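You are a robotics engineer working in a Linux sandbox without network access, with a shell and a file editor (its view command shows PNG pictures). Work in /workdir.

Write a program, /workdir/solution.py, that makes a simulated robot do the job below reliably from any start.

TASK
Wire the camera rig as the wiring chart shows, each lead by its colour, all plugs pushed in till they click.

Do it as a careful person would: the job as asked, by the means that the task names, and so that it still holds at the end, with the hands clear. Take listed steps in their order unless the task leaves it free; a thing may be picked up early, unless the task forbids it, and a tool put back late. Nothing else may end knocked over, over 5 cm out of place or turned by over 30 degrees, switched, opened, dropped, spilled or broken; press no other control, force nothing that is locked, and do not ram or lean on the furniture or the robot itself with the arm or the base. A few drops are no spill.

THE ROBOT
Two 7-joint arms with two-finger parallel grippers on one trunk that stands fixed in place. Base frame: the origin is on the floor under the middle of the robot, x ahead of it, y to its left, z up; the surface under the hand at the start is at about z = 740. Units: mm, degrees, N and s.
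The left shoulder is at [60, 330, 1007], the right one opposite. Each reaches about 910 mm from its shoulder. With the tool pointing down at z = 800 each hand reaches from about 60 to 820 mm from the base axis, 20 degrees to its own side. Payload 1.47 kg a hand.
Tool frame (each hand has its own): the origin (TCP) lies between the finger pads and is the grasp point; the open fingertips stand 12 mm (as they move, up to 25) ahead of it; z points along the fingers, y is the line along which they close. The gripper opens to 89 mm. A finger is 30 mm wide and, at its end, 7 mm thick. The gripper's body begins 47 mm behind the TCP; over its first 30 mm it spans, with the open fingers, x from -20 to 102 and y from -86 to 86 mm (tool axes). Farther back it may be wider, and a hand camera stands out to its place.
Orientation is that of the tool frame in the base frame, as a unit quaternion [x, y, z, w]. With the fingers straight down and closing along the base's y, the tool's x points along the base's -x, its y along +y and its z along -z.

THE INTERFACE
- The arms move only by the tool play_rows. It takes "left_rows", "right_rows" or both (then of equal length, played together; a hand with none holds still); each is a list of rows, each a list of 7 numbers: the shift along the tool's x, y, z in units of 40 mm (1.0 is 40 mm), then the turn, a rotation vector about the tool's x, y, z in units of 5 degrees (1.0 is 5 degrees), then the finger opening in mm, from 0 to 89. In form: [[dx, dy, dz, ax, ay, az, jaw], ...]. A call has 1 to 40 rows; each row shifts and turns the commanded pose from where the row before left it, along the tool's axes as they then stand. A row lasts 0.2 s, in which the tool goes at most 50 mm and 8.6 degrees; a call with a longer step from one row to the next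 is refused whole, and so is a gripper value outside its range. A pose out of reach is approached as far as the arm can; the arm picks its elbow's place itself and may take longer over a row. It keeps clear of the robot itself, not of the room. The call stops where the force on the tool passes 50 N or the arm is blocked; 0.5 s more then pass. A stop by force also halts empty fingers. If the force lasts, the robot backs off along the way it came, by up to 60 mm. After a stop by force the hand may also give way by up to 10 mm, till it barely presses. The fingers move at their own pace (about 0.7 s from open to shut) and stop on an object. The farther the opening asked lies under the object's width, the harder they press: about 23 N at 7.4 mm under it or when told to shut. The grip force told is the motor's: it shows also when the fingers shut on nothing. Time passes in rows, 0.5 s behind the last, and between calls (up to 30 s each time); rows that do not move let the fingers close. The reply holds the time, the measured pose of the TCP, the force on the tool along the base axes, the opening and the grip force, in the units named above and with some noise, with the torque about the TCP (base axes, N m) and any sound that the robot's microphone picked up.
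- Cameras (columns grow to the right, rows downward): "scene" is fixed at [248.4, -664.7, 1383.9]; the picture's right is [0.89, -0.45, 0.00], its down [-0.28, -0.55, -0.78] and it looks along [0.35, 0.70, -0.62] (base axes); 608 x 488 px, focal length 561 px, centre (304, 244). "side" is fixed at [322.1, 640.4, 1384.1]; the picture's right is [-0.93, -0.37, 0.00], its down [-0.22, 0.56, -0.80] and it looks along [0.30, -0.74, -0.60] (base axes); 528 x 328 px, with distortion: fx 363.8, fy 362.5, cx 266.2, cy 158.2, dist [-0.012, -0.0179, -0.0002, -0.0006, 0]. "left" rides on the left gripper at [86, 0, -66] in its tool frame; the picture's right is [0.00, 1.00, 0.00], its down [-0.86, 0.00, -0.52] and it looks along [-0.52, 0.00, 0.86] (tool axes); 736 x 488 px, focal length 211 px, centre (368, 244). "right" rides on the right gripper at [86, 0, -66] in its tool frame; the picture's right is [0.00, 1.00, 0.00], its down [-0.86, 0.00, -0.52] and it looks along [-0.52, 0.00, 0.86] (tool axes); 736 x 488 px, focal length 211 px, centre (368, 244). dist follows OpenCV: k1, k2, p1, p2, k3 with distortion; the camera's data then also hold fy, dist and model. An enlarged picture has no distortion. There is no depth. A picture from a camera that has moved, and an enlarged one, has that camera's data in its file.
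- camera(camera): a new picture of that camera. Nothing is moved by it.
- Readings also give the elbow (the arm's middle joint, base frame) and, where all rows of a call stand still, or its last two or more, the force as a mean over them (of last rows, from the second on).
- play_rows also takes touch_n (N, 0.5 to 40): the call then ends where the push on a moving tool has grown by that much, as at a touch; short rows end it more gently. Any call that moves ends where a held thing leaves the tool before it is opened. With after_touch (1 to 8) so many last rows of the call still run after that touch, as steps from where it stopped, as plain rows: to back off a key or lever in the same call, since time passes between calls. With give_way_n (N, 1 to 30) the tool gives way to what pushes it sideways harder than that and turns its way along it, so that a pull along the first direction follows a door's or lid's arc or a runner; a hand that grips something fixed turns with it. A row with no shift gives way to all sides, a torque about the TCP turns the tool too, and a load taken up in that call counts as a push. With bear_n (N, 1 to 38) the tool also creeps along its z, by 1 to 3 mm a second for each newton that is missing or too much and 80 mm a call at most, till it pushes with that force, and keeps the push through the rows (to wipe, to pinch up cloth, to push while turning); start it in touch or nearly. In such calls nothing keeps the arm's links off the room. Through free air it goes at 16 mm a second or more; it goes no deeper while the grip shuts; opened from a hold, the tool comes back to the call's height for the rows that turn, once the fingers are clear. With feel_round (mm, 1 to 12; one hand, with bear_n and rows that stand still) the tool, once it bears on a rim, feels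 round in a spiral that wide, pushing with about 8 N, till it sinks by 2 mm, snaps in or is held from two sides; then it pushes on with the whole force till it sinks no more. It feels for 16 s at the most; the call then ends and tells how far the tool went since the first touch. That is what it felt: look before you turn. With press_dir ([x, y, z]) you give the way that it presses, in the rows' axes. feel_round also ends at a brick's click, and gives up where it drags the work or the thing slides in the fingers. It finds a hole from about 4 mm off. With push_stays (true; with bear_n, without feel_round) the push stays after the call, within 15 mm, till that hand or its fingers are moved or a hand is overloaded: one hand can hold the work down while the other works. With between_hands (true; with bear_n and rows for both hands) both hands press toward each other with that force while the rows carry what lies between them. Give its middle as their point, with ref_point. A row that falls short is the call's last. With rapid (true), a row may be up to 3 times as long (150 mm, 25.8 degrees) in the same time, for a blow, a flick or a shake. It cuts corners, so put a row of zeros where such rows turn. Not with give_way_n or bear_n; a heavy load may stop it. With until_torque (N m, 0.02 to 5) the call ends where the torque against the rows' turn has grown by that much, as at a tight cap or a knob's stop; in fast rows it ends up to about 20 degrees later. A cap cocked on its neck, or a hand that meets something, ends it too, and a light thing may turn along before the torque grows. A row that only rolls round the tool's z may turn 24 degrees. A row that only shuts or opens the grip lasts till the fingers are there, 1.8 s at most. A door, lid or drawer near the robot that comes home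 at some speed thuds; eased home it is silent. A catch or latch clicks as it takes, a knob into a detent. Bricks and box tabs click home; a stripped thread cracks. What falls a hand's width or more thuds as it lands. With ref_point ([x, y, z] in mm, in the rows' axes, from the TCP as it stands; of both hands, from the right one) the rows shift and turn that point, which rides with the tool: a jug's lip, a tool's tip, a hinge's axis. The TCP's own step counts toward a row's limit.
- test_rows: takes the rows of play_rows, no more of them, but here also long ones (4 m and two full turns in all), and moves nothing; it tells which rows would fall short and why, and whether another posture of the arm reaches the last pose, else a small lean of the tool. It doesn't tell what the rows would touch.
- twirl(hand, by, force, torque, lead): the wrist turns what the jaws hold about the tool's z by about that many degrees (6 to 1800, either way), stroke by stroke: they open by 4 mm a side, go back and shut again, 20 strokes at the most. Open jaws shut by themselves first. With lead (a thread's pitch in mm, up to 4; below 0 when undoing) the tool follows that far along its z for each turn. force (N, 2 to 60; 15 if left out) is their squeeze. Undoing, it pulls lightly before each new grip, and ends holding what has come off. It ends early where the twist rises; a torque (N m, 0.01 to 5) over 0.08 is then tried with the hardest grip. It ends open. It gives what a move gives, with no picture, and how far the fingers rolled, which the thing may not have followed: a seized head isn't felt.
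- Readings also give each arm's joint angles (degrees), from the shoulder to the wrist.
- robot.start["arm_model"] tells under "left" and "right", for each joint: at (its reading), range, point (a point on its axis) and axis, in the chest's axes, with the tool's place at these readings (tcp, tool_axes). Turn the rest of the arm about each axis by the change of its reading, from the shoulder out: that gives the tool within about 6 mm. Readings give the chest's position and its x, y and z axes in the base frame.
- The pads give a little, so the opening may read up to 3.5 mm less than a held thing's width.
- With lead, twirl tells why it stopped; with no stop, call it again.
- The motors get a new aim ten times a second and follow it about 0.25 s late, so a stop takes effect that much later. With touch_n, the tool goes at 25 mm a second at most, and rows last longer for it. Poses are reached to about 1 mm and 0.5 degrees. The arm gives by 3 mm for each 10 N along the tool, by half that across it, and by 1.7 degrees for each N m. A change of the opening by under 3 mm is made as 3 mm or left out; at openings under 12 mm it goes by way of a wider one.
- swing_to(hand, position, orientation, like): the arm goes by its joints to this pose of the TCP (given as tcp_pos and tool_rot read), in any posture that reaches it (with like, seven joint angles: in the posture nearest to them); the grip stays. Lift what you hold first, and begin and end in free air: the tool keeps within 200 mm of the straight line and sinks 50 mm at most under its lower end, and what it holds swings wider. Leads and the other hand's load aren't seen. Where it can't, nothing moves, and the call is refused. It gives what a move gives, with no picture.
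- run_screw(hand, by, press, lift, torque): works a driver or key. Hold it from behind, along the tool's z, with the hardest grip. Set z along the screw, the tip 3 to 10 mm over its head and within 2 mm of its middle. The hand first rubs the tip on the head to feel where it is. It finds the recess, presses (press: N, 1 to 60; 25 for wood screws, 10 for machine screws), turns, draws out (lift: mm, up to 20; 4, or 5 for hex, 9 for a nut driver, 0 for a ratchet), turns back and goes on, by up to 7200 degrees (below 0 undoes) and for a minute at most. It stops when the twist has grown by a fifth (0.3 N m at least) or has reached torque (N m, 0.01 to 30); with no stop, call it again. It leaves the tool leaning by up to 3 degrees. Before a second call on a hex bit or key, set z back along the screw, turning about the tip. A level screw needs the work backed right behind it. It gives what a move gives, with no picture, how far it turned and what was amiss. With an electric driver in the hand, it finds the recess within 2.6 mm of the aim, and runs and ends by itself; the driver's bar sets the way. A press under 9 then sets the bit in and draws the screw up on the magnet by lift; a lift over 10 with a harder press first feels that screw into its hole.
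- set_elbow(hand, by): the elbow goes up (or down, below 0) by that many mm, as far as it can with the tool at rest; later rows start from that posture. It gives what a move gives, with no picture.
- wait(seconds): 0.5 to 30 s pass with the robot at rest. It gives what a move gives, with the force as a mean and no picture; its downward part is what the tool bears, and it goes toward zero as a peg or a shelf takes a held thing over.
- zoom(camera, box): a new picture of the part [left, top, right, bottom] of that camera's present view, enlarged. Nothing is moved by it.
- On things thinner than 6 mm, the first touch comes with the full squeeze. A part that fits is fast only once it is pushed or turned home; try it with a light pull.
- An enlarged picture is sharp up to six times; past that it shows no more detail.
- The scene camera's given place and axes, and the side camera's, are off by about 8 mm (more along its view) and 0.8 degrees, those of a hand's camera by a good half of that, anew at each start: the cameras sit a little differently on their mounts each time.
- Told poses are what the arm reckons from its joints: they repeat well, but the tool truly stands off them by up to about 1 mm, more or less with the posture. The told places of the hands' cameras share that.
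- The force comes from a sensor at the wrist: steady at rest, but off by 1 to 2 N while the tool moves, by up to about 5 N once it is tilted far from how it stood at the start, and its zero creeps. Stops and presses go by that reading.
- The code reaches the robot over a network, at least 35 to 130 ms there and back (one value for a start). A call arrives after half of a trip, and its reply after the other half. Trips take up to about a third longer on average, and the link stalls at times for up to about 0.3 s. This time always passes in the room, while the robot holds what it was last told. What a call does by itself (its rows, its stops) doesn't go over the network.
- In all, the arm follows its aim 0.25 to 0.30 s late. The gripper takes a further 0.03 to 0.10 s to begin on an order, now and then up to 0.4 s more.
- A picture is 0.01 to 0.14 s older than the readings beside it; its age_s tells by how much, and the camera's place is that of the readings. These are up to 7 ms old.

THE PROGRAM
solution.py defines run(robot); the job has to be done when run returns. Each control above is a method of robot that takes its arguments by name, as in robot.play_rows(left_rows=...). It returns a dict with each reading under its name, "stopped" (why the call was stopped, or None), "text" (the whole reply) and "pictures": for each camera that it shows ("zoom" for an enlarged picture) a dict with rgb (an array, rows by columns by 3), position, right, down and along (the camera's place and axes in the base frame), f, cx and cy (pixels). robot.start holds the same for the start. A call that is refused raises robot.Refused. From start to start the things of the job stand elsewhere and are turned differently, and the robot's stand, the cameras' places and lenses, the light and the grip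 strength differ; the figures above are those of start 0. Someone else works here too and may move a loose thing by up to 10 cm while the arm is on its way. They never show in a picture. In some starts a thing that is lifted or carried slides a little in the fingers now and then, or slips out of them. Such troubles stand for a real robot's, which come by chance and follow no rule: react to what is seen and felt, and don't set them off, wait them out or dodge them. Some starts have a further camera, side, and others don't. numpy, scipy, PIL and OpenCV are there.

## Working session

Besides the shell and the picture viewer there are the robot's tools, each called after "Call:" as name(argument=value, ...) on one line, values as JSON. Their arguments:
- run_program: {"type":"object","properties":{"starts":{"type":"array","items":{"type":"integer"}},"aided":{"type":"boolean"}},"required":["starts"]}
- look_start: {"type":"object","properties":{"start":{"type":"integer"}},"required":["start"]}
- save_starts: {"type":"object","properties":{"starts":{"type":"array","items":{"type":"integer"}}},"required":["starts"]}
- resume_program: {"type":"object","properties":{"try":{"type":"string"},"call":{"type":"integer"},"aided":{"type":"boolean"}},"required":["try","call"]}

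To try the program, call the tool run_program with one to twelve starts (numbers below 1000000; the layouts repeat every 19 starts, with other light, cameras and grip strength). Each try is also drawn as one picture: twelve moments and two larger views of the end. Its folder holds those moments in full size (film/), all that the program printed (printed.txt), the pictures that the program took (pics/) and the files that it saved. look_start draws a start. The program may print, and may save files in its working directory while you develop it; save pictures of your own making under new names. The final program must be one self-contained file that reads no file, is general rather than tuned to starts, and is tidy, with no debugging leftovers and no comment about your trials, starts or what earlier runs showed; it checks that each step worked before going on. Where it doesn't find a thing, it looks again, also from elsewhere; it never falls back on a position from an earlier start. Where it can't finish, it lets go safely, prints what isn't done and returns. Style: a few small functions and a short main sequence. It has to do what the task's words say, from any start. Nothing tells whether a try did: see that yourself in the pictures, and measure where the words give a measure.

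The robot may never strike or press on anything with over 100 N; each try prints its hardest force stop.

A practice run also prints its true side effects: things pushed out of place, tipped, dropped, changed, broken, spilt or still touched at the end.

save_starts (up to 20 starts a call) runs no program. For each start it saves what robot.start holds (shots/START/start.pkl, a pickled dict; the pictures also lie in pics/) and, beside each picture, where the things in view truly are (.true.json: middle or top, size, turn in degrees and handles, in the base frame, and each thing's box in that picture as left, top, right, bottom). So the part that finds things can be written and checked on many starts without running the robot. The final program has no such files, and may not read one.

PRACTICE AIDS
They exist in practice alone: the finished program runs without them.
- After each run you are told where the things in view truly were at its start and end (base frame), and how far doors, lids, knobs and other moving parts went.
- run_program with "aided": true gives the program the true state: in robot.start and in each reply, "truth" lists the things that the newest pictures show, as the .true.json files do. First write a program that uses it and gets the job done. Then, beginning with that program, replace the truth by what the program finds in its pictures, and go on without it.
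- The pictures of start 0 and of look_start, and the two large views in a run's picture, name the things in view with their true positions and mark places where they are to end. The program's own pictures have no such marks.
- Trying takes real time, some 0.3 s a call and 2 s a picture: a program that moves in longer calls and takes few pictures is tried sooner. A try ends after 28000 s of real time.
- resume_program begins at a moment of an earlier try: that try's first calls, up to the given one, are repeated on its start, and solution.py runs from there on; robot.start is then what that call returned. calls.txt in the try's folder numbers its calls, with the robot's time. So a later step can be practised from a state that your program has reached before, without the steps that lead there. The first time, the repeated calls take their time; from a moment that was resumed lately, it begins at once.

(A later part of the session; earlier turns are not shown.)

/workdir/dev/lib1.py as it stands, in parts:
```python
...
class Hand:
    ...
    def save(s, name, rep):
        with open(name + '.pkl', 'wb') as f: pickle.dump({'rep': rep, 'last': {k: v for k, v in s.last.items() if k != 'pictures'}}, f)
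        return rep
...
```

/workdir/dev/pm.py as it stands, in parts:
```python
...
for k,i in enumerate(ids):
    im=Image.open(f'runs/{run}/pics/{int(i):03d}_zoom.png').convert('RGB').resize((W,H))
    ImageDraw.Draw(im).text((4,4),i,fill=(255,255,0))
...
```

Call:
run_program(starts=[304,305,306,307,308,309,310,311,312,313,314,315])

```text
start 304: the program ran to its end; ended at 972 s after 566 calls; force stops 0; side effects: none; picture: runs/030_start304/film.png
truly, at the start (base frame, mm): yellow lead middle [428.0, 110.0, 743.0]; yellow plug middle [510.0, -38.0, 746.0], turned -145.0 degrees; yellow plug middle [537.0, 1.0, 746.0], turned -151.0 degrees; green lead middle [606.0, -342.0, 744.0]; green plug middle [622.0, -181.0, 746.0], turned -13.0 degrees; green plug middle [665.0, -192.0, 746.0], turned -13.0 degrees; orange lead middle [429.0, 230.0, 744.0]; orange plug middle [462.0, 65.0, 746.0], turned -157.0 degrees; orange plug middle [514.0, 97.0, 746.0], turned -158.0 degrees; blue lead middle [532.0, -351.0, 744.0]; blue plug middle [486.0, -194.0, 746.0], turned 9.0 degrees; blue plug middle [528.0, -193.0, 746.0], turned 3.0 degrees
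truly, at the end (base frame, mm): yellow lead middle [536.0, 194.0, 760.0]; yellow plug middle [688.0, 90.0, 790.0], turned -90.0 degrees; yellow plug middle [688.0, 293.0, 790.0], turned -90.0 degrees; green lead middle [548.0, 92.0, 763.0]; green plug middle [687.0, 257.0, 790.0], turned -90.0 degrees; green plug middle [688.0, -38.0, 790.0], turned -90.0 degrees; orange lead middle [548.0, -106.0, 764.0]; orange plug middle [688.0, -267.0, 790.0], turned -90.0 degrees; orange plug middle [688.0, 50.0, 790.0], turned -90.0 degrees; blue lead middle [561.0, -146.0, 764.0]; blue plug middle [688.0, -113.0, 790.0], turned -90.0 degrees; blue plug middle [688.0, -303.0, 790.0], turned -90.0 degrees

start 305: the program ran to its end; ended at 931 s after 544 calls; force stops 0; side effects: none; picture: runs/030_start305/film.png
truly, at the start (base frame, mm): yellow lead middle [588.0, 165.0, 743.0]; yellow plug middle [607.0, 4.0, 746.0], turned -165.0 degrees; yellow plug middle [650.0, 15.0, 746.0], turned -165.0 degrees; green lead middle [640.0, -250.0, 743.0]; green plug middle [613.0, -90.0, 746.0], turned 2.0 degrees; green plug middle [657.0, -89.0, 746.0], turned 2.0 degrees; orange lead middle [502.0, 179.0, 743.0]; orange plug middle [507.0, 17.0, 746.0], turned -171.0 degrees; orange plug middle [550.0, 24.0, 746.0], turned -171.0 degrees; blue lead middle [522.0, -215.0, 743.0]; blue plug middle [493.0, -56.0, 746.0], turned 2.0 degrees; blue plug middle [537.0, -55.0, 746.0], turned 2.0 degrees
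truly, at the end (base frame, mm): yellow lead middle [536.0, 198.0, 760.0]; yellow plug middle [688.0, 90.0, 790.0], turned -90.0 degrees; yellow plug middle [688.0, 293.0, 790.0], turned -90.0 degrees; green lead middle [546.0, 106.0, 763.0]; green plug middle [687.0, 257.0, 790.0], turned -90.0 degrees; green plug middle [687.0, -37.0, 790.0], turned -90.0 degrees; orange lead middle [549.0, -107.0, 764.0]; orange plug middle [688.0, -267.0, 790.0], turned -90.0 degrees; orange plug middle [688.0, 50.0, 790.0], turned -90.0 degrees; blue lead middle [535.0, -213.0, 761.0]; blue plug middle [687.0, -114.0, 790.0], turned -90.0 degrees; blue plug middle [688.0, -303.0, 790.0], turned -90.0 degrees

start 306: the program ran to its end; ended at 916 s after 554 calls; force stops 0; side effects: none; picture: runs/030_start306/film.png
truly, at the start (base frame, mm): yellow lead middle [653.0, 259.0, 743.0]; yellow plug middle [629.0, 99.0, 746.0], turned 179.0 degrees; yellow plug middle [673.0, 98.0, 746.0], turned 179.0 degrees; green lead middle [576.0, -181.0, 743.0]; green plug middle [624.0, -27.0, 746.0], turned -24.0 degrees; green plug middle [664.0, -46.0, 746.0], turned -26.0 degrees; orange lead middle [459.0, 112.0, 743.0]; orange plug middle [535.0, -31.0, 746.0], turned -144.0 degrees; orange plug middle [570.0, -5.0, 746.0], turned -144.0 degrees; blue lead middle [486.0, -271.0, 744.0]; blue plug middle [468.0, -100.0, 746.0], turned 1.0 degrees; blue plug middle [505.0, -124.0, 747.0], turned 5.0 degrees
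truly, at the end (base frame, mm): yellow lead middle [535.0, 189.0, 761.0]; yellow plug middle [688.0, 90.0, 790.0], turned -90.0 degrees; yellow plug middle [688.0, 293.0, 790.0], turned -90.0 degrees; green lead middle [545.0, 107.0, 764.0]; green plug middle [687.0, 257.0, 790.0], turned -90.0 degrees; green plug middle [688.0, -37.0, 790.0], turned -90.0 degrees; orange lead middle [549.0, -107.0, 763.0]; orange plug middle [688.0, -267.0, 790.0], turned -90.0 degrees; orange plug middle [688.0, 50.0, 790.0], turned -90.0 degrees; blue lead middle [535.0, -212.0, 761.0]; blue plug middle [687.0, -114.0, 790.0], turned -90.0 degrees; blue plug middle [688.0, -303.0, 790.0], turned -90.0 degrees

start 307: the program ran to its end; ended at 990 s after 566 calls; force stops 0; side effects: none; picture: runs/030_start307/film.png
truly, at the start (base frame, mm): yellow lead middle [643.0, 282.0, 743.0]; yellow plug middle [622.0, 129.0, 746.0], turned 167.0 degrees; yellow plug middle [665.0, 119.0, 746.0], turned 167.0 degrees; green lead middle [634.0, -195.0, 743.0]; green plug middle [595.0, -48.0, 746.0], turned 23.0 degrees; green plug middle [637.0, -31.0, 746.0], turned 22.0 degrees; orange lead middle [550.0, 289.0, 743.0]; orange plug middle [512.0, 132.0, 746.0], turned 174.0 degrees; orange plug middle [556.0, 127.0, 746.0], turned 174.0 degrees; blue lead middle [602.0, -116.0, 743.0]; blue plug middle [530.0, 29.0, 746.0], turned 18.0 degrees; blue plug middle [572.0, 43.0, 746.0], turned 21.0 degrees
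truly, at the end (base frame, mm): yellow lead middle [536.0, 231.0, 761.0]; yellow plug middle [688.0, 140.0, 790.0], turned -90.0 degrees; yellow plug middle [688.0, 343.0, 790.0], turned -90.0 degrees; green lead middle [546.0, 166.0, 763.0]; green plug middle [687.0, 307.0, 790.0], turned -90.0 degrees; green plug middle [687.0, 12.0, 790.0], turned -90.0 degrees; orange lead middle [549.0, -57.0, 764.0]; orange plug middle [688.0, -217.0, 790.0], turned -90.0 degrees; orange plug middle [688.0, 100.0, 790.0], turned -90.0 degrees; blue lead middle [535.0, -162.0, 761.0]; blue plug middle [687.0, -64.0, 790.0], turned -90.0 degrees; blue plug middle [688.0, -253.0, 790.0], turned -90.0 degrees

start 308: the program ran to its end; ended at 941 s after 564 calls; force stops 0; side effects: none; picture: runs/030_start308/film.png
truly, at the start (base frame, mm): yellow lead middle [548.0, 317.0, 743.0]; yellow plug middle [584.0, 160.0, 746.0], turned -159.0 degrees; yellow plug middle [625.0, 175.0, 746.0], turned -159.0 degrees; green lead middle [618.0, -157.0, 743.0]; green plug middle [616.0, 5.0, 746.0], turned -3.0 degrees; green plug middle [659.0, 0.0, 746.0], turned -7.0 degrees; orange lead middle [622.0, 226.0, 746.0]; orange plug middle [524.0, 100.0, 746.0], turned 153.0 degrees; orange plug middle [563.0, 81.0, 746.0], turned 153.0 degrees; blue lead middle [580.0, -257.0, 744.0]; blue plug middle [503.0, -108.0, 746.0], turned 21.0 degrees; blue plug middle [538.0, -111.0, 747.0], turned 25.0 degrees
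truly, at the end (base frame, mm): yellow lead middle [575.0, 171.0, 767.0]; yellow plug middle [688.0, 140.0, 790.0], turned -90.0 degrees; yellow plug middle [688.0, 343.0, 790.0], turned -89.0 degrees; green lead middle [563.0, 128.0, 766.0]; green plug middle [687.0, 307.0, 790.0], turned -90.0 degrees; green plug middle [687.0, 12.0, 790.0], turned -90.0 degrees; orange lead middle [597.0, 10.0, 777.0]; orange plug middle [688.0, -216.0, 790.0], turned -91.0 degrees; orange plug middle [688.0, 100.0, 790.0], turned -90.0 degrees; blue lead middle [535.0, -162.0, 761.0]; blue plug middle [688.0, -64.0, 790.0], turned -90.0 degrees; blue plug middle [688.0, -253.0, 790.0], turned -90.0 degrees

start 309: the program ran to its end; ended at 983 s after 576 calls; force stops 0; side effects: none; picture: runs/030_start309/film.png
truly, at the start (base frame, mm): yellow lead middle [591.0, 172.0, 743.0]; yellow plug middle [614.0, 13.0, 746.0], turned -162.0 degrees; yellow plug middle [650.0, 21.0, 746.0], turned -166.0 degrees; green lead middle [582.0, -377.0, 744.0]; green plug middle [583.0, -216.0, 747.0], turned -7.0 degrees; green plug middle [625.0, -221.0, 746.0], turned -8.0 degrees; orange lead middle [545.0, 43.0, 743.0]; orange plug middle [613.0, -104.0, 746.0], turned -147.0 degrees; orange plug middle [650.0, -81.0, 746.0], turned -146.0 degrees; blue lead middle [526.0, -258.0, 743.0]; blue plug middle [472.0, -106.0, 746.0], turned 12.0 degrees; blue plug middle [516.0, -97.0, 746.0], turned 12.0 degrees
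truly, at the end (base frame, mm): yellow lead middle [536.0, 148.0, 760.0]; yellow plug middle [688.0, 40.0, 790.0], turned -90.0 degrees; yellow plug middle [688.0, 243.0, 790.0], turned -90.0 degrees; green lead middle [546.0, 56.0, 763.0]; green plug middle [687.0, 207.0, 790.0], turned -90.0 degrees; green plug middle [688.0, -88.0, 790.0], turned -90.0 degrees; orange lead middle [548.0, -157.0, 764.0]; orange plug middle [688.0, -317.0, 790.0], turned -90.0 degrees; orange plug middle [688.0, 0.0, 790.0], turned -90.0 degrees; blue lead middle [535.0, -263.0, 761.0]; blue plug middle [687.0, -164.0, 790.0], turned -90.0 degrees; blue plug middle [688.0, -353.0, 790.0], turned -90.0 degrees

start 310: the program ran to its end; ended at 1256 s after 697 calls; force stops 0; side effects: none; picture: runs/030_start310/film.png
truly, at the start (base frame, mm): yellow lead middle [642.0, 134.0, 743.0]; yellow plug middle [582.0, -14.0, 746.0], turned 163.0 degrees; yellow plug middle [624.0, -27.0, 746.0], turned 163.0 degrees; green lead middle [564.0, -318.0, 743.0]; green plug middle [588.0, -163.0, 746.0], turned -14.0 degrees; green plug middle [628.0, -165.0, 746.0], turned -19.0 degrees; orange lead middle [536.0, 259.0, 743.0]; orange plug middle [491.0, 103.0, 746.0], turned 172.0 degrees; orange plug middle [535.0, 97.0, 746.0], turned 172.0 degrees; blue lead middle [462.0, -212.0, 743.0]; blue plug middle [515.0, -54.0, 746.0], turned -26.0 degrees; blue plug middle [548.0, -86.0, 746.0], turned -15.0 degrees
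truly, at the end (base frame, mm): yellow lead middle [536.0, 193.0, 761.0]; yellow plug middle [688.0, 90.0, 790.0], turned -90.0 degrees; yellow plug middle [688.0, 293.0, 790.0], turned -90.0 degrees; green lead middle [546.0, 112.0, 764.0]; green plug middle [688.0, 257.0, 790.0], turned -90.0 degrees; green plug middle [687.0, -38.0, 790.0], turned -90.0 degrees; orange lead middle [548.0, -107.0, 764.0]; orange plug middle [688.0, -267.0, 790.0], turned -90.0 degrees; orange plug middle [688.0, 50.0, 790.0], turned -90.0 degrees; blue lead middle [535.0, -213.0, 761.0]; blue plug middle [687.0, -114.0, 790.0], turned -90.0 degrees; blue plug middle [688.0, -303.0, 790.0], turned -90.0 degrees

start 311: the program ran to its end; ended at 1139 s after 644 calls; force stops 0; side effects: none; picture: runs/030_start311/film.png
truly, at the start (base frame, mm): yellow lead middle [580.0, 221.0, 743.0]; yellow plug middle [596.0, 59.0, 746.0], turned -166.0 degrees; yellow plug middle [639.0, 70.0, 746.0], turned -166.0 degrees; green lead middle [649.0, -318.0, 743.0]; green plug middle [626.0, -159.0, 746.0], turned 0.0 degrees; green plug middle [670.0, -158.0, 746.0], turned 1.0 degrees; orange lead middle [461.0, 174.0, 743.0]; orange plug middle [453.0, 12.0, 746.0], turned -175.0 degrees; orange plug middle [497.0, 16.0, 746.0], turned -175.0 degrees; blue lead middle [576.0, -226.0, 743.0]; blue plug middle [523.0, -85.0, 746.0], turned 31.0 degrees; blue plug middle [561.0, -62.0, 746.0], turned 31.0 degrees
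truly, at the end (base frame, mm): yellow lead middle [536.0, 144.0, 760.0]; yellow plug middle [688.0, 40.0, 790.0], turned -90.0 degrees; yellow plug middle [688.0, 243.0, 790.0], turned -90.0 degrees; green lead middle [545.0, 58.0, 762.0]; green plug middle [687.0, 207.0, 790.0], turned -90.0 degrees; green plug middle [688.0, -87.0, 790.0], turned -90.0 degrees; orange lead middle [548.0, -155.0, 764.0]; orange plug middle [688.0, -317.0, 790.0], turned -90.0 degrees; orange plug middle [688.0, 0.0, 790.0], turned -90.0 degrees; blue lead middle [537.0, -242.0, 761.0]; blue plug middle [688.0, -164.0, 790.0], turned -90.0 degrees; blue plug middle [688.0, -353.0, 790.0], turned -90.0 degrees

start 312: the program ran to its end; ended at 907 s after 547 calls; force stops 0; side effects: none; picture: runs/030_start312/film.png
truly, at the start (base frame, mm): yellow lead middle [635.0, 238.0, 743.0]; yellow plug middle [578.0, 86.0, 746.0], turned 167.0 degrees; yellow plug middle [621.0, 76.0, 746.0], turned 167.0 degrees; green lead middle [602.0, -250.0, 743.0]; green plug middle [626.0, -91.0, 746.0], turned -16.0 degrees; green plug middle [668.0, -103.0, 746.0], turned -16.0 degrees; orange lead middle [528.0, 260.0, 743.0]; orange plug middle [455.0, 115.0, 746.0], turned 161.0 degrees; orange plug middle [496.0, 101.0, 746.0], turned 161.0 degrees; blue lead middle [428.0, -217.0, 743.0]; blue plug middle [503.0, -74.0, 746.0], turned -36.0 degrees; blue plug middle [539.0, -99.0, 746.0], turned -36.0 degrees
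truly, at the end (base frame, mm): yellow lead middle [536.0, 249.0, 760.0]; yellow plug middle [688.0, 140.0, 790.0], turned -90.0 degrees; yellow plug middle [688.0, 343.0, 790.0], turned -90.0 degrees; green lead middle [545.0, 157.0, 762.0]; green plug middle [687.0, 307.0, 790.0], turned -90.0 degrees; green plug middle [687.0, 12.0, 790.0], turned -90.0 degrees; orange lead middle [549.0, -57.0, 764.0]; orange plug middle [688.0, -217.0, 790.0], turned -90.0 degrees; orange plug middle [688.0, 100.0, 790.0], turned -90.0 degrees; blue lead middle [535.0, -162.0, 761.0]; blue plug middle [688.0, -64.0, 790.0], turned -90.0 degrees; blue plug middle [688.0, -253.0, 790.0], turned -90.0 degrees

start 313: the program ran to its end; ended at 926 s after 545 calls; force stops 0; side effects: none; picture: runs/030_start313/film.png
truly, at the start (base frame, mm): yellow lead middle [662.0, 284.0, 743.0]; yellow plug middle [617.0, 136.0, 746.0], turned 157.0 degrees; yellow plug middle [658.0, 119.0, 746.0], turned 157.0 degrees; green lead middle [625.0, -204.0, 743.0]; green plug middle [603.0, -44.0, 746.0], turned 0.0 degrees; green plug middle [647.0, -44.0, 746.0], turned 0.0 degrees; orange lead middle [578.0, 210.0, 743.0]; orange plug middle [534.0, 54.0, 746.0], turned 172.0 degrees; orange plug middle [577.0, 48.0, 746.0], turned 172.0 degrees; blue lead middle [545.0, -200.0, 743.0]; blue plug middle [522.0, -40.0, 746.0], turned 0.0 degrees; blue plug middle [566.0, -40.0, 746.0], turned 0.0 degrees
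truly, at the end (base frame, mm): yellow lead middle [536.0, 180.0, 761.0]; yellow plug middle [688.0, 90.0, 790.0], turned -90.0 degrees; yellow plug middle [688.0, 293.0, 790.0], turned -90.0 degrees; green lead middle [546.0, 106.0, 763.0]; green plug middle [687.0, 257.0, 790.0], turned -90.0 degrees; green plug middle [688.0, -37.0, 790.0], turned -90.0 degrees; orange lead middle [549.0, -108.0, 764.0]; orange plug middle [688.0, -267.0, 790.0], turned -90.0 degrees; orange plug middle [688.0, 50.0, 790.0], turned -90.0 degrees; blue lead middle [535.0, -212.0, 761.0]; blue plug middle [688.0, -114.0, 790.0], turned -90.0 degrees; blue plug middle [688.0, -303.0, 790.0], turned -90.0 degrees

start 314: the program ran to its end; ended at 898 s after 538 calls; force stops 0; side effects: none; picture: runs/030_start314/film.png
truly, at the start (base frame, mm): yellow lead middle [600.0, 245.0, 744.0]; yellow plug middle [631.0, 100.0, 747.0], turned -151.0 degrees; yellow plug middle [669.0, 88.0, 746.0], turned -167.0 degrees; green lead middle [585.0, -180.0, 743.0]; green plug middle [576.0, -19.0, 746.0], turned -4.0 degrees; green plug middle [620.0, -22.0, 746.0], turned -4.0 degrees; orange lead middle [547.0, 185.0, 744.0]; orange plug middle [478.0, 38.0, 746.0], turned 162.0 degrees; orange plug middle [520.0, 24.0, 746.0], turned 162.0 degrees; blue lead middle [431.0, -273.0, 743.0]; blue plug middle [467.0, -115.0, 746.0], turned -21.0 degrees; blue plug middle [509.0, -131.0, 746.0], turned -21.0 degrees
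truly, at the end (base frame, mm): yellow lead middle [549.0, 145.0, 765.0]; yellow plug middle [688.0, 90.0, 790.0], turned -90.0 degrees; yellow plug middle [688.0, 293.0, 790.0], turned -90.0 degrees; green lead middle [570.0, 72.0, 767.0]; green plug middle [687.0, 257.0, 790.0], turned -90.0 degrees; green plug middle [688.0, -38.0, 790.0], turned -90.0 degrees; orange lead middle [563.0, -69.0, 772.0]; orange plug middle [688.0, -267.0, 790.0], turned -90.0 degrees; orange plug middle [688.0, 50.0, 790.0], turned -90.0 degrees; blue lead middle [535.0, -213.0, 761.0]; blue plug middle [688.0, -114.0, 790.0], turned -90.0 degrees; blue plug middle [688.0, -303.0, 790.0], turned -90.0 degrees

start 315: the program ran to its end; ended at 863 s after 499 calls; force stops 0; side effects: none; picture: runs/030_start315/film.png
truly, at the start (base frame, mm): yellow lead middle [613.0, 264.0, 743.0]; yellow plug middle [579.0, 105.0, 746.0], turned 176.0 degrees; yellow plug middle [623.0, 102.0, 746.0], turned 176.0 degrees; green lead middle [600.0, -245.0, 743.0]; green plug middle [580.0, -85.0, 746.0], turned -1.0 degrees; green plug middle [624.0, -86.0, 746.0], turned -1.0 degrees; orange lead middle [568.0, 78.0, 743.0]; orange plug middle [624.0, 19.0, 746.0], turned 145.0 degrees; orange plug middle [660.0, -6.0, 746.0], turned 145.0 degrees; blue lead middle [459.0, -167.0, 743.0]; blue plug middle [481.0, -7.0, 746.0], turned -16.0 degrees; blue plug middle [524.0, -19.0, 746.0], turned -16.0 degrees
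truly, at the end (base frame, mm): yellow lead middle [536.0, 196.0, 761.0]; yellow plug middle [688.0, 90.0, 790.0], turned -90.0 degrees; yellow plug middle [688.0, 293.0, 790.0], turned -90.0 degrees; green lead middle [547.0, 110.0, 761.0]; green plug middle [687.0, 257.0, 790.0], turned -90.0 degrees; green plug middle [687.0, -37.0, 790.0], turned -90.0 degrees; orange lead middle [634.0, -109.0, 773.0]; orange plug middle [688.0, 50.0, 790.0], turned -90.0 degrees; orange plug middle [688.0, -267.0, 790.0], turned -90.0 degrees; blue lead middle [535.0, -204.0, 762.0]; blue plug middle [688.0, -114.0, 790.0], turned -90.0 degrees; blue plug middle [688.0, -302.0, 790.0], turned -90.0 degrees
```

```bash
cd /workdir; cat runs/030_*/printed.txt; python - <<'E'
import glob
from PIL import Image, ImageDraw
ids=[304,308,310,311,314,315]
W,H=500,400
m=Image.new('RGB',(3*W,2*H))
for k,i in enumerate(ids):
    im=Image.open(sorted(glob.glob(f'runs/030_start{i}/film/*.png'))[-1]).convert('RGB'); im.thumbnail((W,H))
    ImageDraw.Draw(im).text((4,4),str(i),fill=(255,0,0)); m.paste(im,(k%3*W,k//3*H))
m.save('v/m.png')
E
for i in 310 311; do ls runs/030_start$i/pics/*zoom.png | xargs -n1 basename | sed 's/_zoom.png//' | sort -n | tr '\n' ' '; echo; done
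```

```text
012 015 019 024 027 031 040 044 047 052 055 059 067 074 096 103 124 127 138 158 164 188 195 205 225 232 250 257 263 268 280 290 294 300 304 316 329 332 341 346 357 372 378 385 403 409 413 425 436 439 442 452 456 477 483 489 493 499 518 524 528 539 550 556 562 566 578 589 592 599 603 614 624 631 637 641 652 663 669 675 693 699 703 714 727 730 733 736 739 745 748 751 754 
012 015 019 024 027 031 040 044 047 052 056 059 067 074 097 104 125 128 139 160 167 186 193 203 222 229 247 254 260 265 277 294 297 303 307 319 334 337 347 351 363 374 381 387 391 404 418 432 439 445 449 461 471 475 481 485 497 507 510 516 520 532 549 561 596 600 606 610 622 637 640 646 650 662 672 675 678 681 684 687 693 696 699 
```

View /workdir/v/m.png

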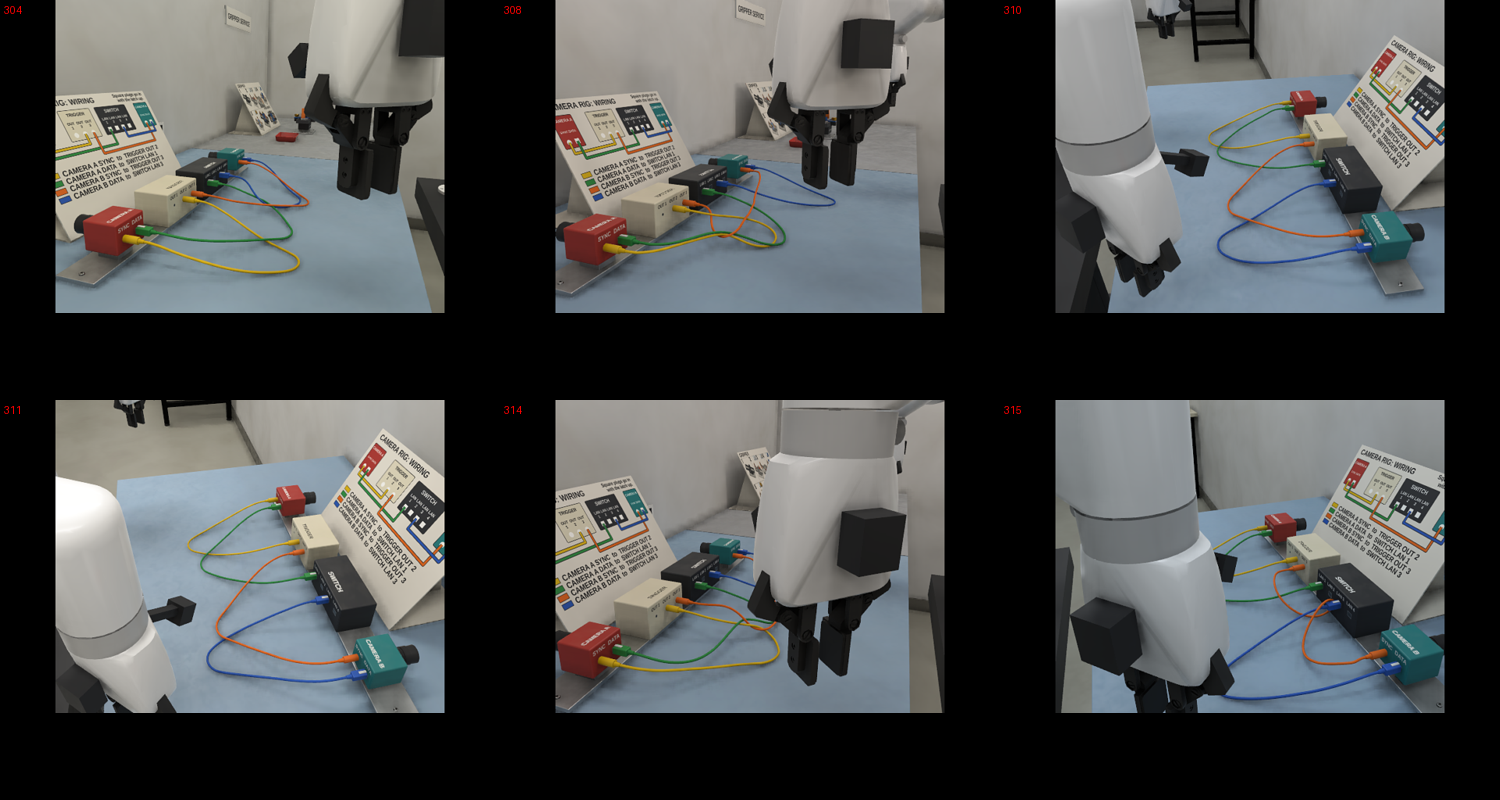

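```bash
cd /workdir && python - <<'E'
from PIL import Image, ImageDraw
ids=[(310,i) for i in (280,290,316,329,357,372,385,425,436,456,499,539)]+[(311,i) for i in (404,418,432,461,532,549,561,596)]
W,H=345,229; C=4
m=Image.new('RGB',(C*W,5*H))
for k,(s,i) in enumerate(ids):
    im=Image.open(f'runs/030_start{s}/pics/{i:03d}_zoom.png').convert('RGB').resize((W,H))
    ImageDraw.Draw(im).text((4,4),f'{s} {i}',fill=(255,255,0)); m.paste(im,(k%C*W,k//C*H))
m.save('v/m.png')
E
```

```text
(no output)
```

View /workdir/v/m.png

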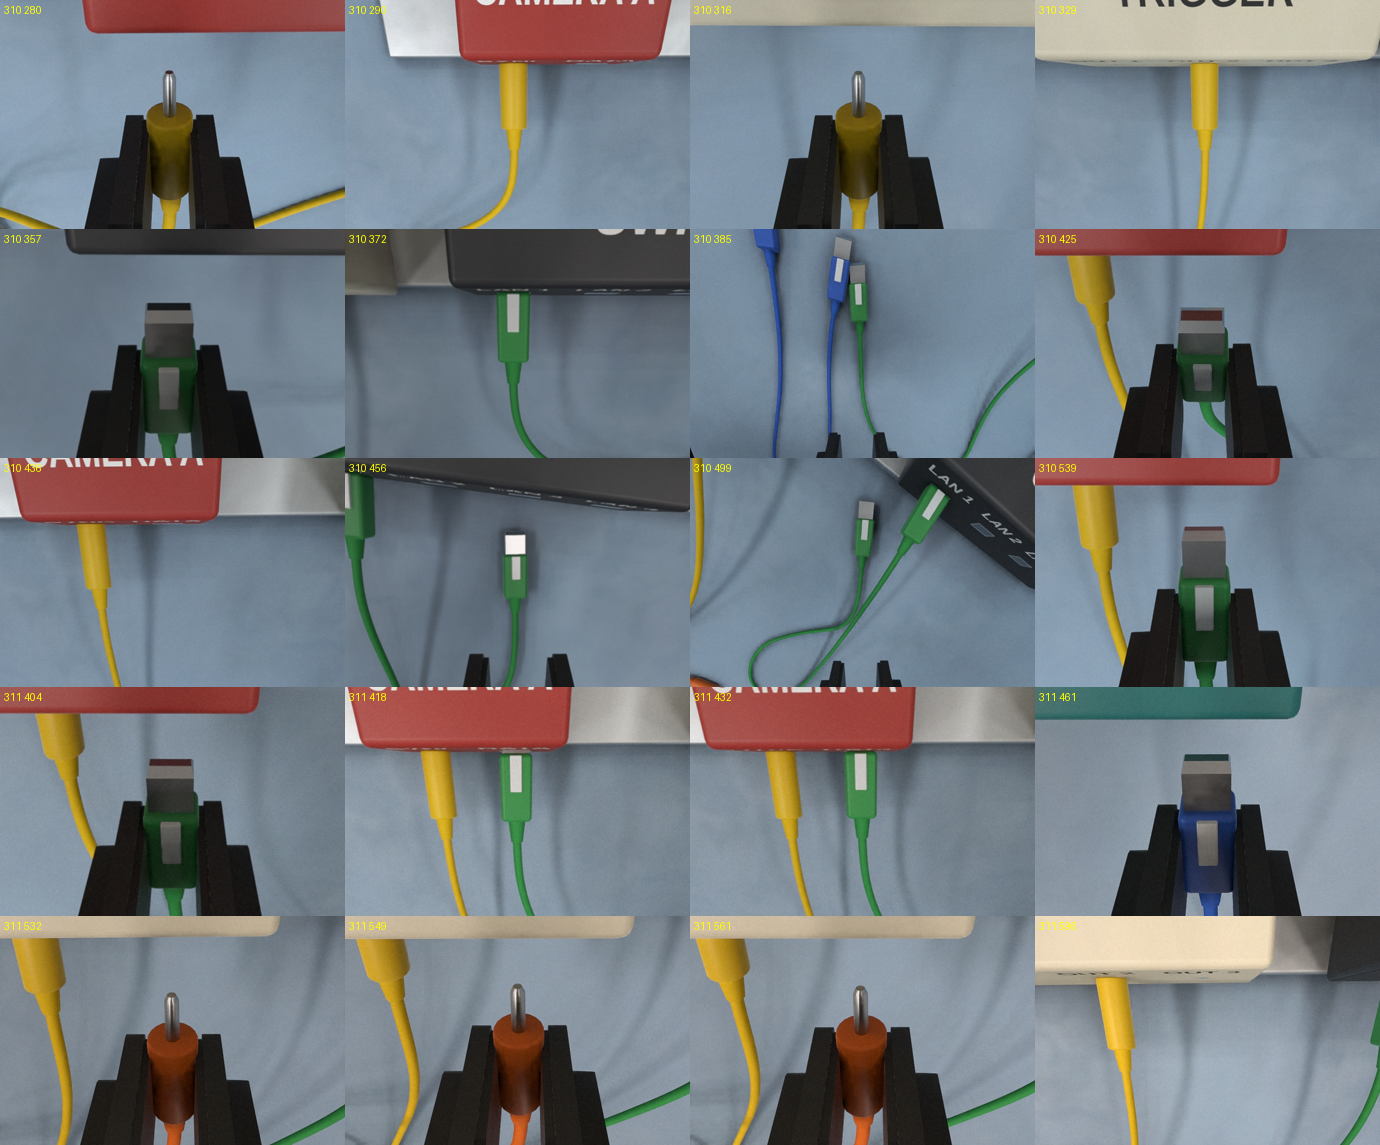

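```bash
cd /workdir && python dev/mk_resume2.py 030_start311 '[]' 'pass'; grep -o "for v in {'left.*" solution.py | cut -c1-420; cp solution.py /tmp/res311.py; cp final_030.py solution.py; grep -nE 'zoom' runs/030_start311/calls.txt | tail -22 | tr '\n' ';'; cmp solution.py runs/030_start311/solution.py && echo same
```

```text
('CAMERA A', 'SYNC') [ 6.992e+02  2.428e+02  7.901e+02 -1.000e-01  0.000e+00  0.000e+00]
('TRIGGER', 'OUT 2') [ 6.991e+02  3.980e+01  7.902e+02 -1.000e-01  0.000e+00  0.000e+00]
('CAMERA A', 'DATA') [ 6.992e+02  2.068e+02  7.901e+02 -1.000e-01  0.000e+00  0.000e+00]
('TRIGGER', 'OUT 3') [ 6.990e+02 -2.000e-01  7.902e+02 -1.000e-01  0.000e+00  0.000e+00]
('SWITCH', 'LAN 1') [700.  -87.3 791.8  -0.    0.    0. ]
('SWITCH', 'LAN 3') [ 700.  -163.3  791.8   -0.     0.     0. ]
('CAMERA B', 'DATA') [ 700.2 -352.5  791.9   -0.     0.     0. ]
('CAMERA B', 'SYNC') [ 700.2 -316.5  791.9   -0.     0.     0. ]
for v in {'left': ([2.5807255180468784, -2.978321868943091, 1.422982728079856, -0.0014725663356240791, -0.12752754424588722, 0.0833828581512641], [145.0, 160.0, 175.0]), 'right': ([2.8294343533629562, 2.1220584868387107, 5.502277046984024, 0.0024187039800497787, 0.15521138125057837, 0.22166946474383098], [129.0, 141.0, 153.0])}[h.name])
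479:479 847.4 s zoom;495:495 873.8 s zoom;507:507 893.4 s zoom;541:541 969.3 s zoom;544:544 973.3 s zoom;550:550 982.9 s zoom;554:554 987.6 s zoom;566:566 1013.8 s zoom;580:580 1034.6 s zoom;583:583 1038.6 s zoom;589:589 1047.8 s zoom;593:593 1051.8 s zoom;604:604 1084.8 s zoom;614:614 1101.9 s zoom;617:617 1104.3 s zoom;620:620 1107.0 s zoom;623:623 1110.1 s zoom;626:626 1112.8 s zoom;629:629 1115.8 s zoom;635:635 1127.9 s zoom;638:638 1131.2 s zoom;641:641 1133.8 s zoom;same
```

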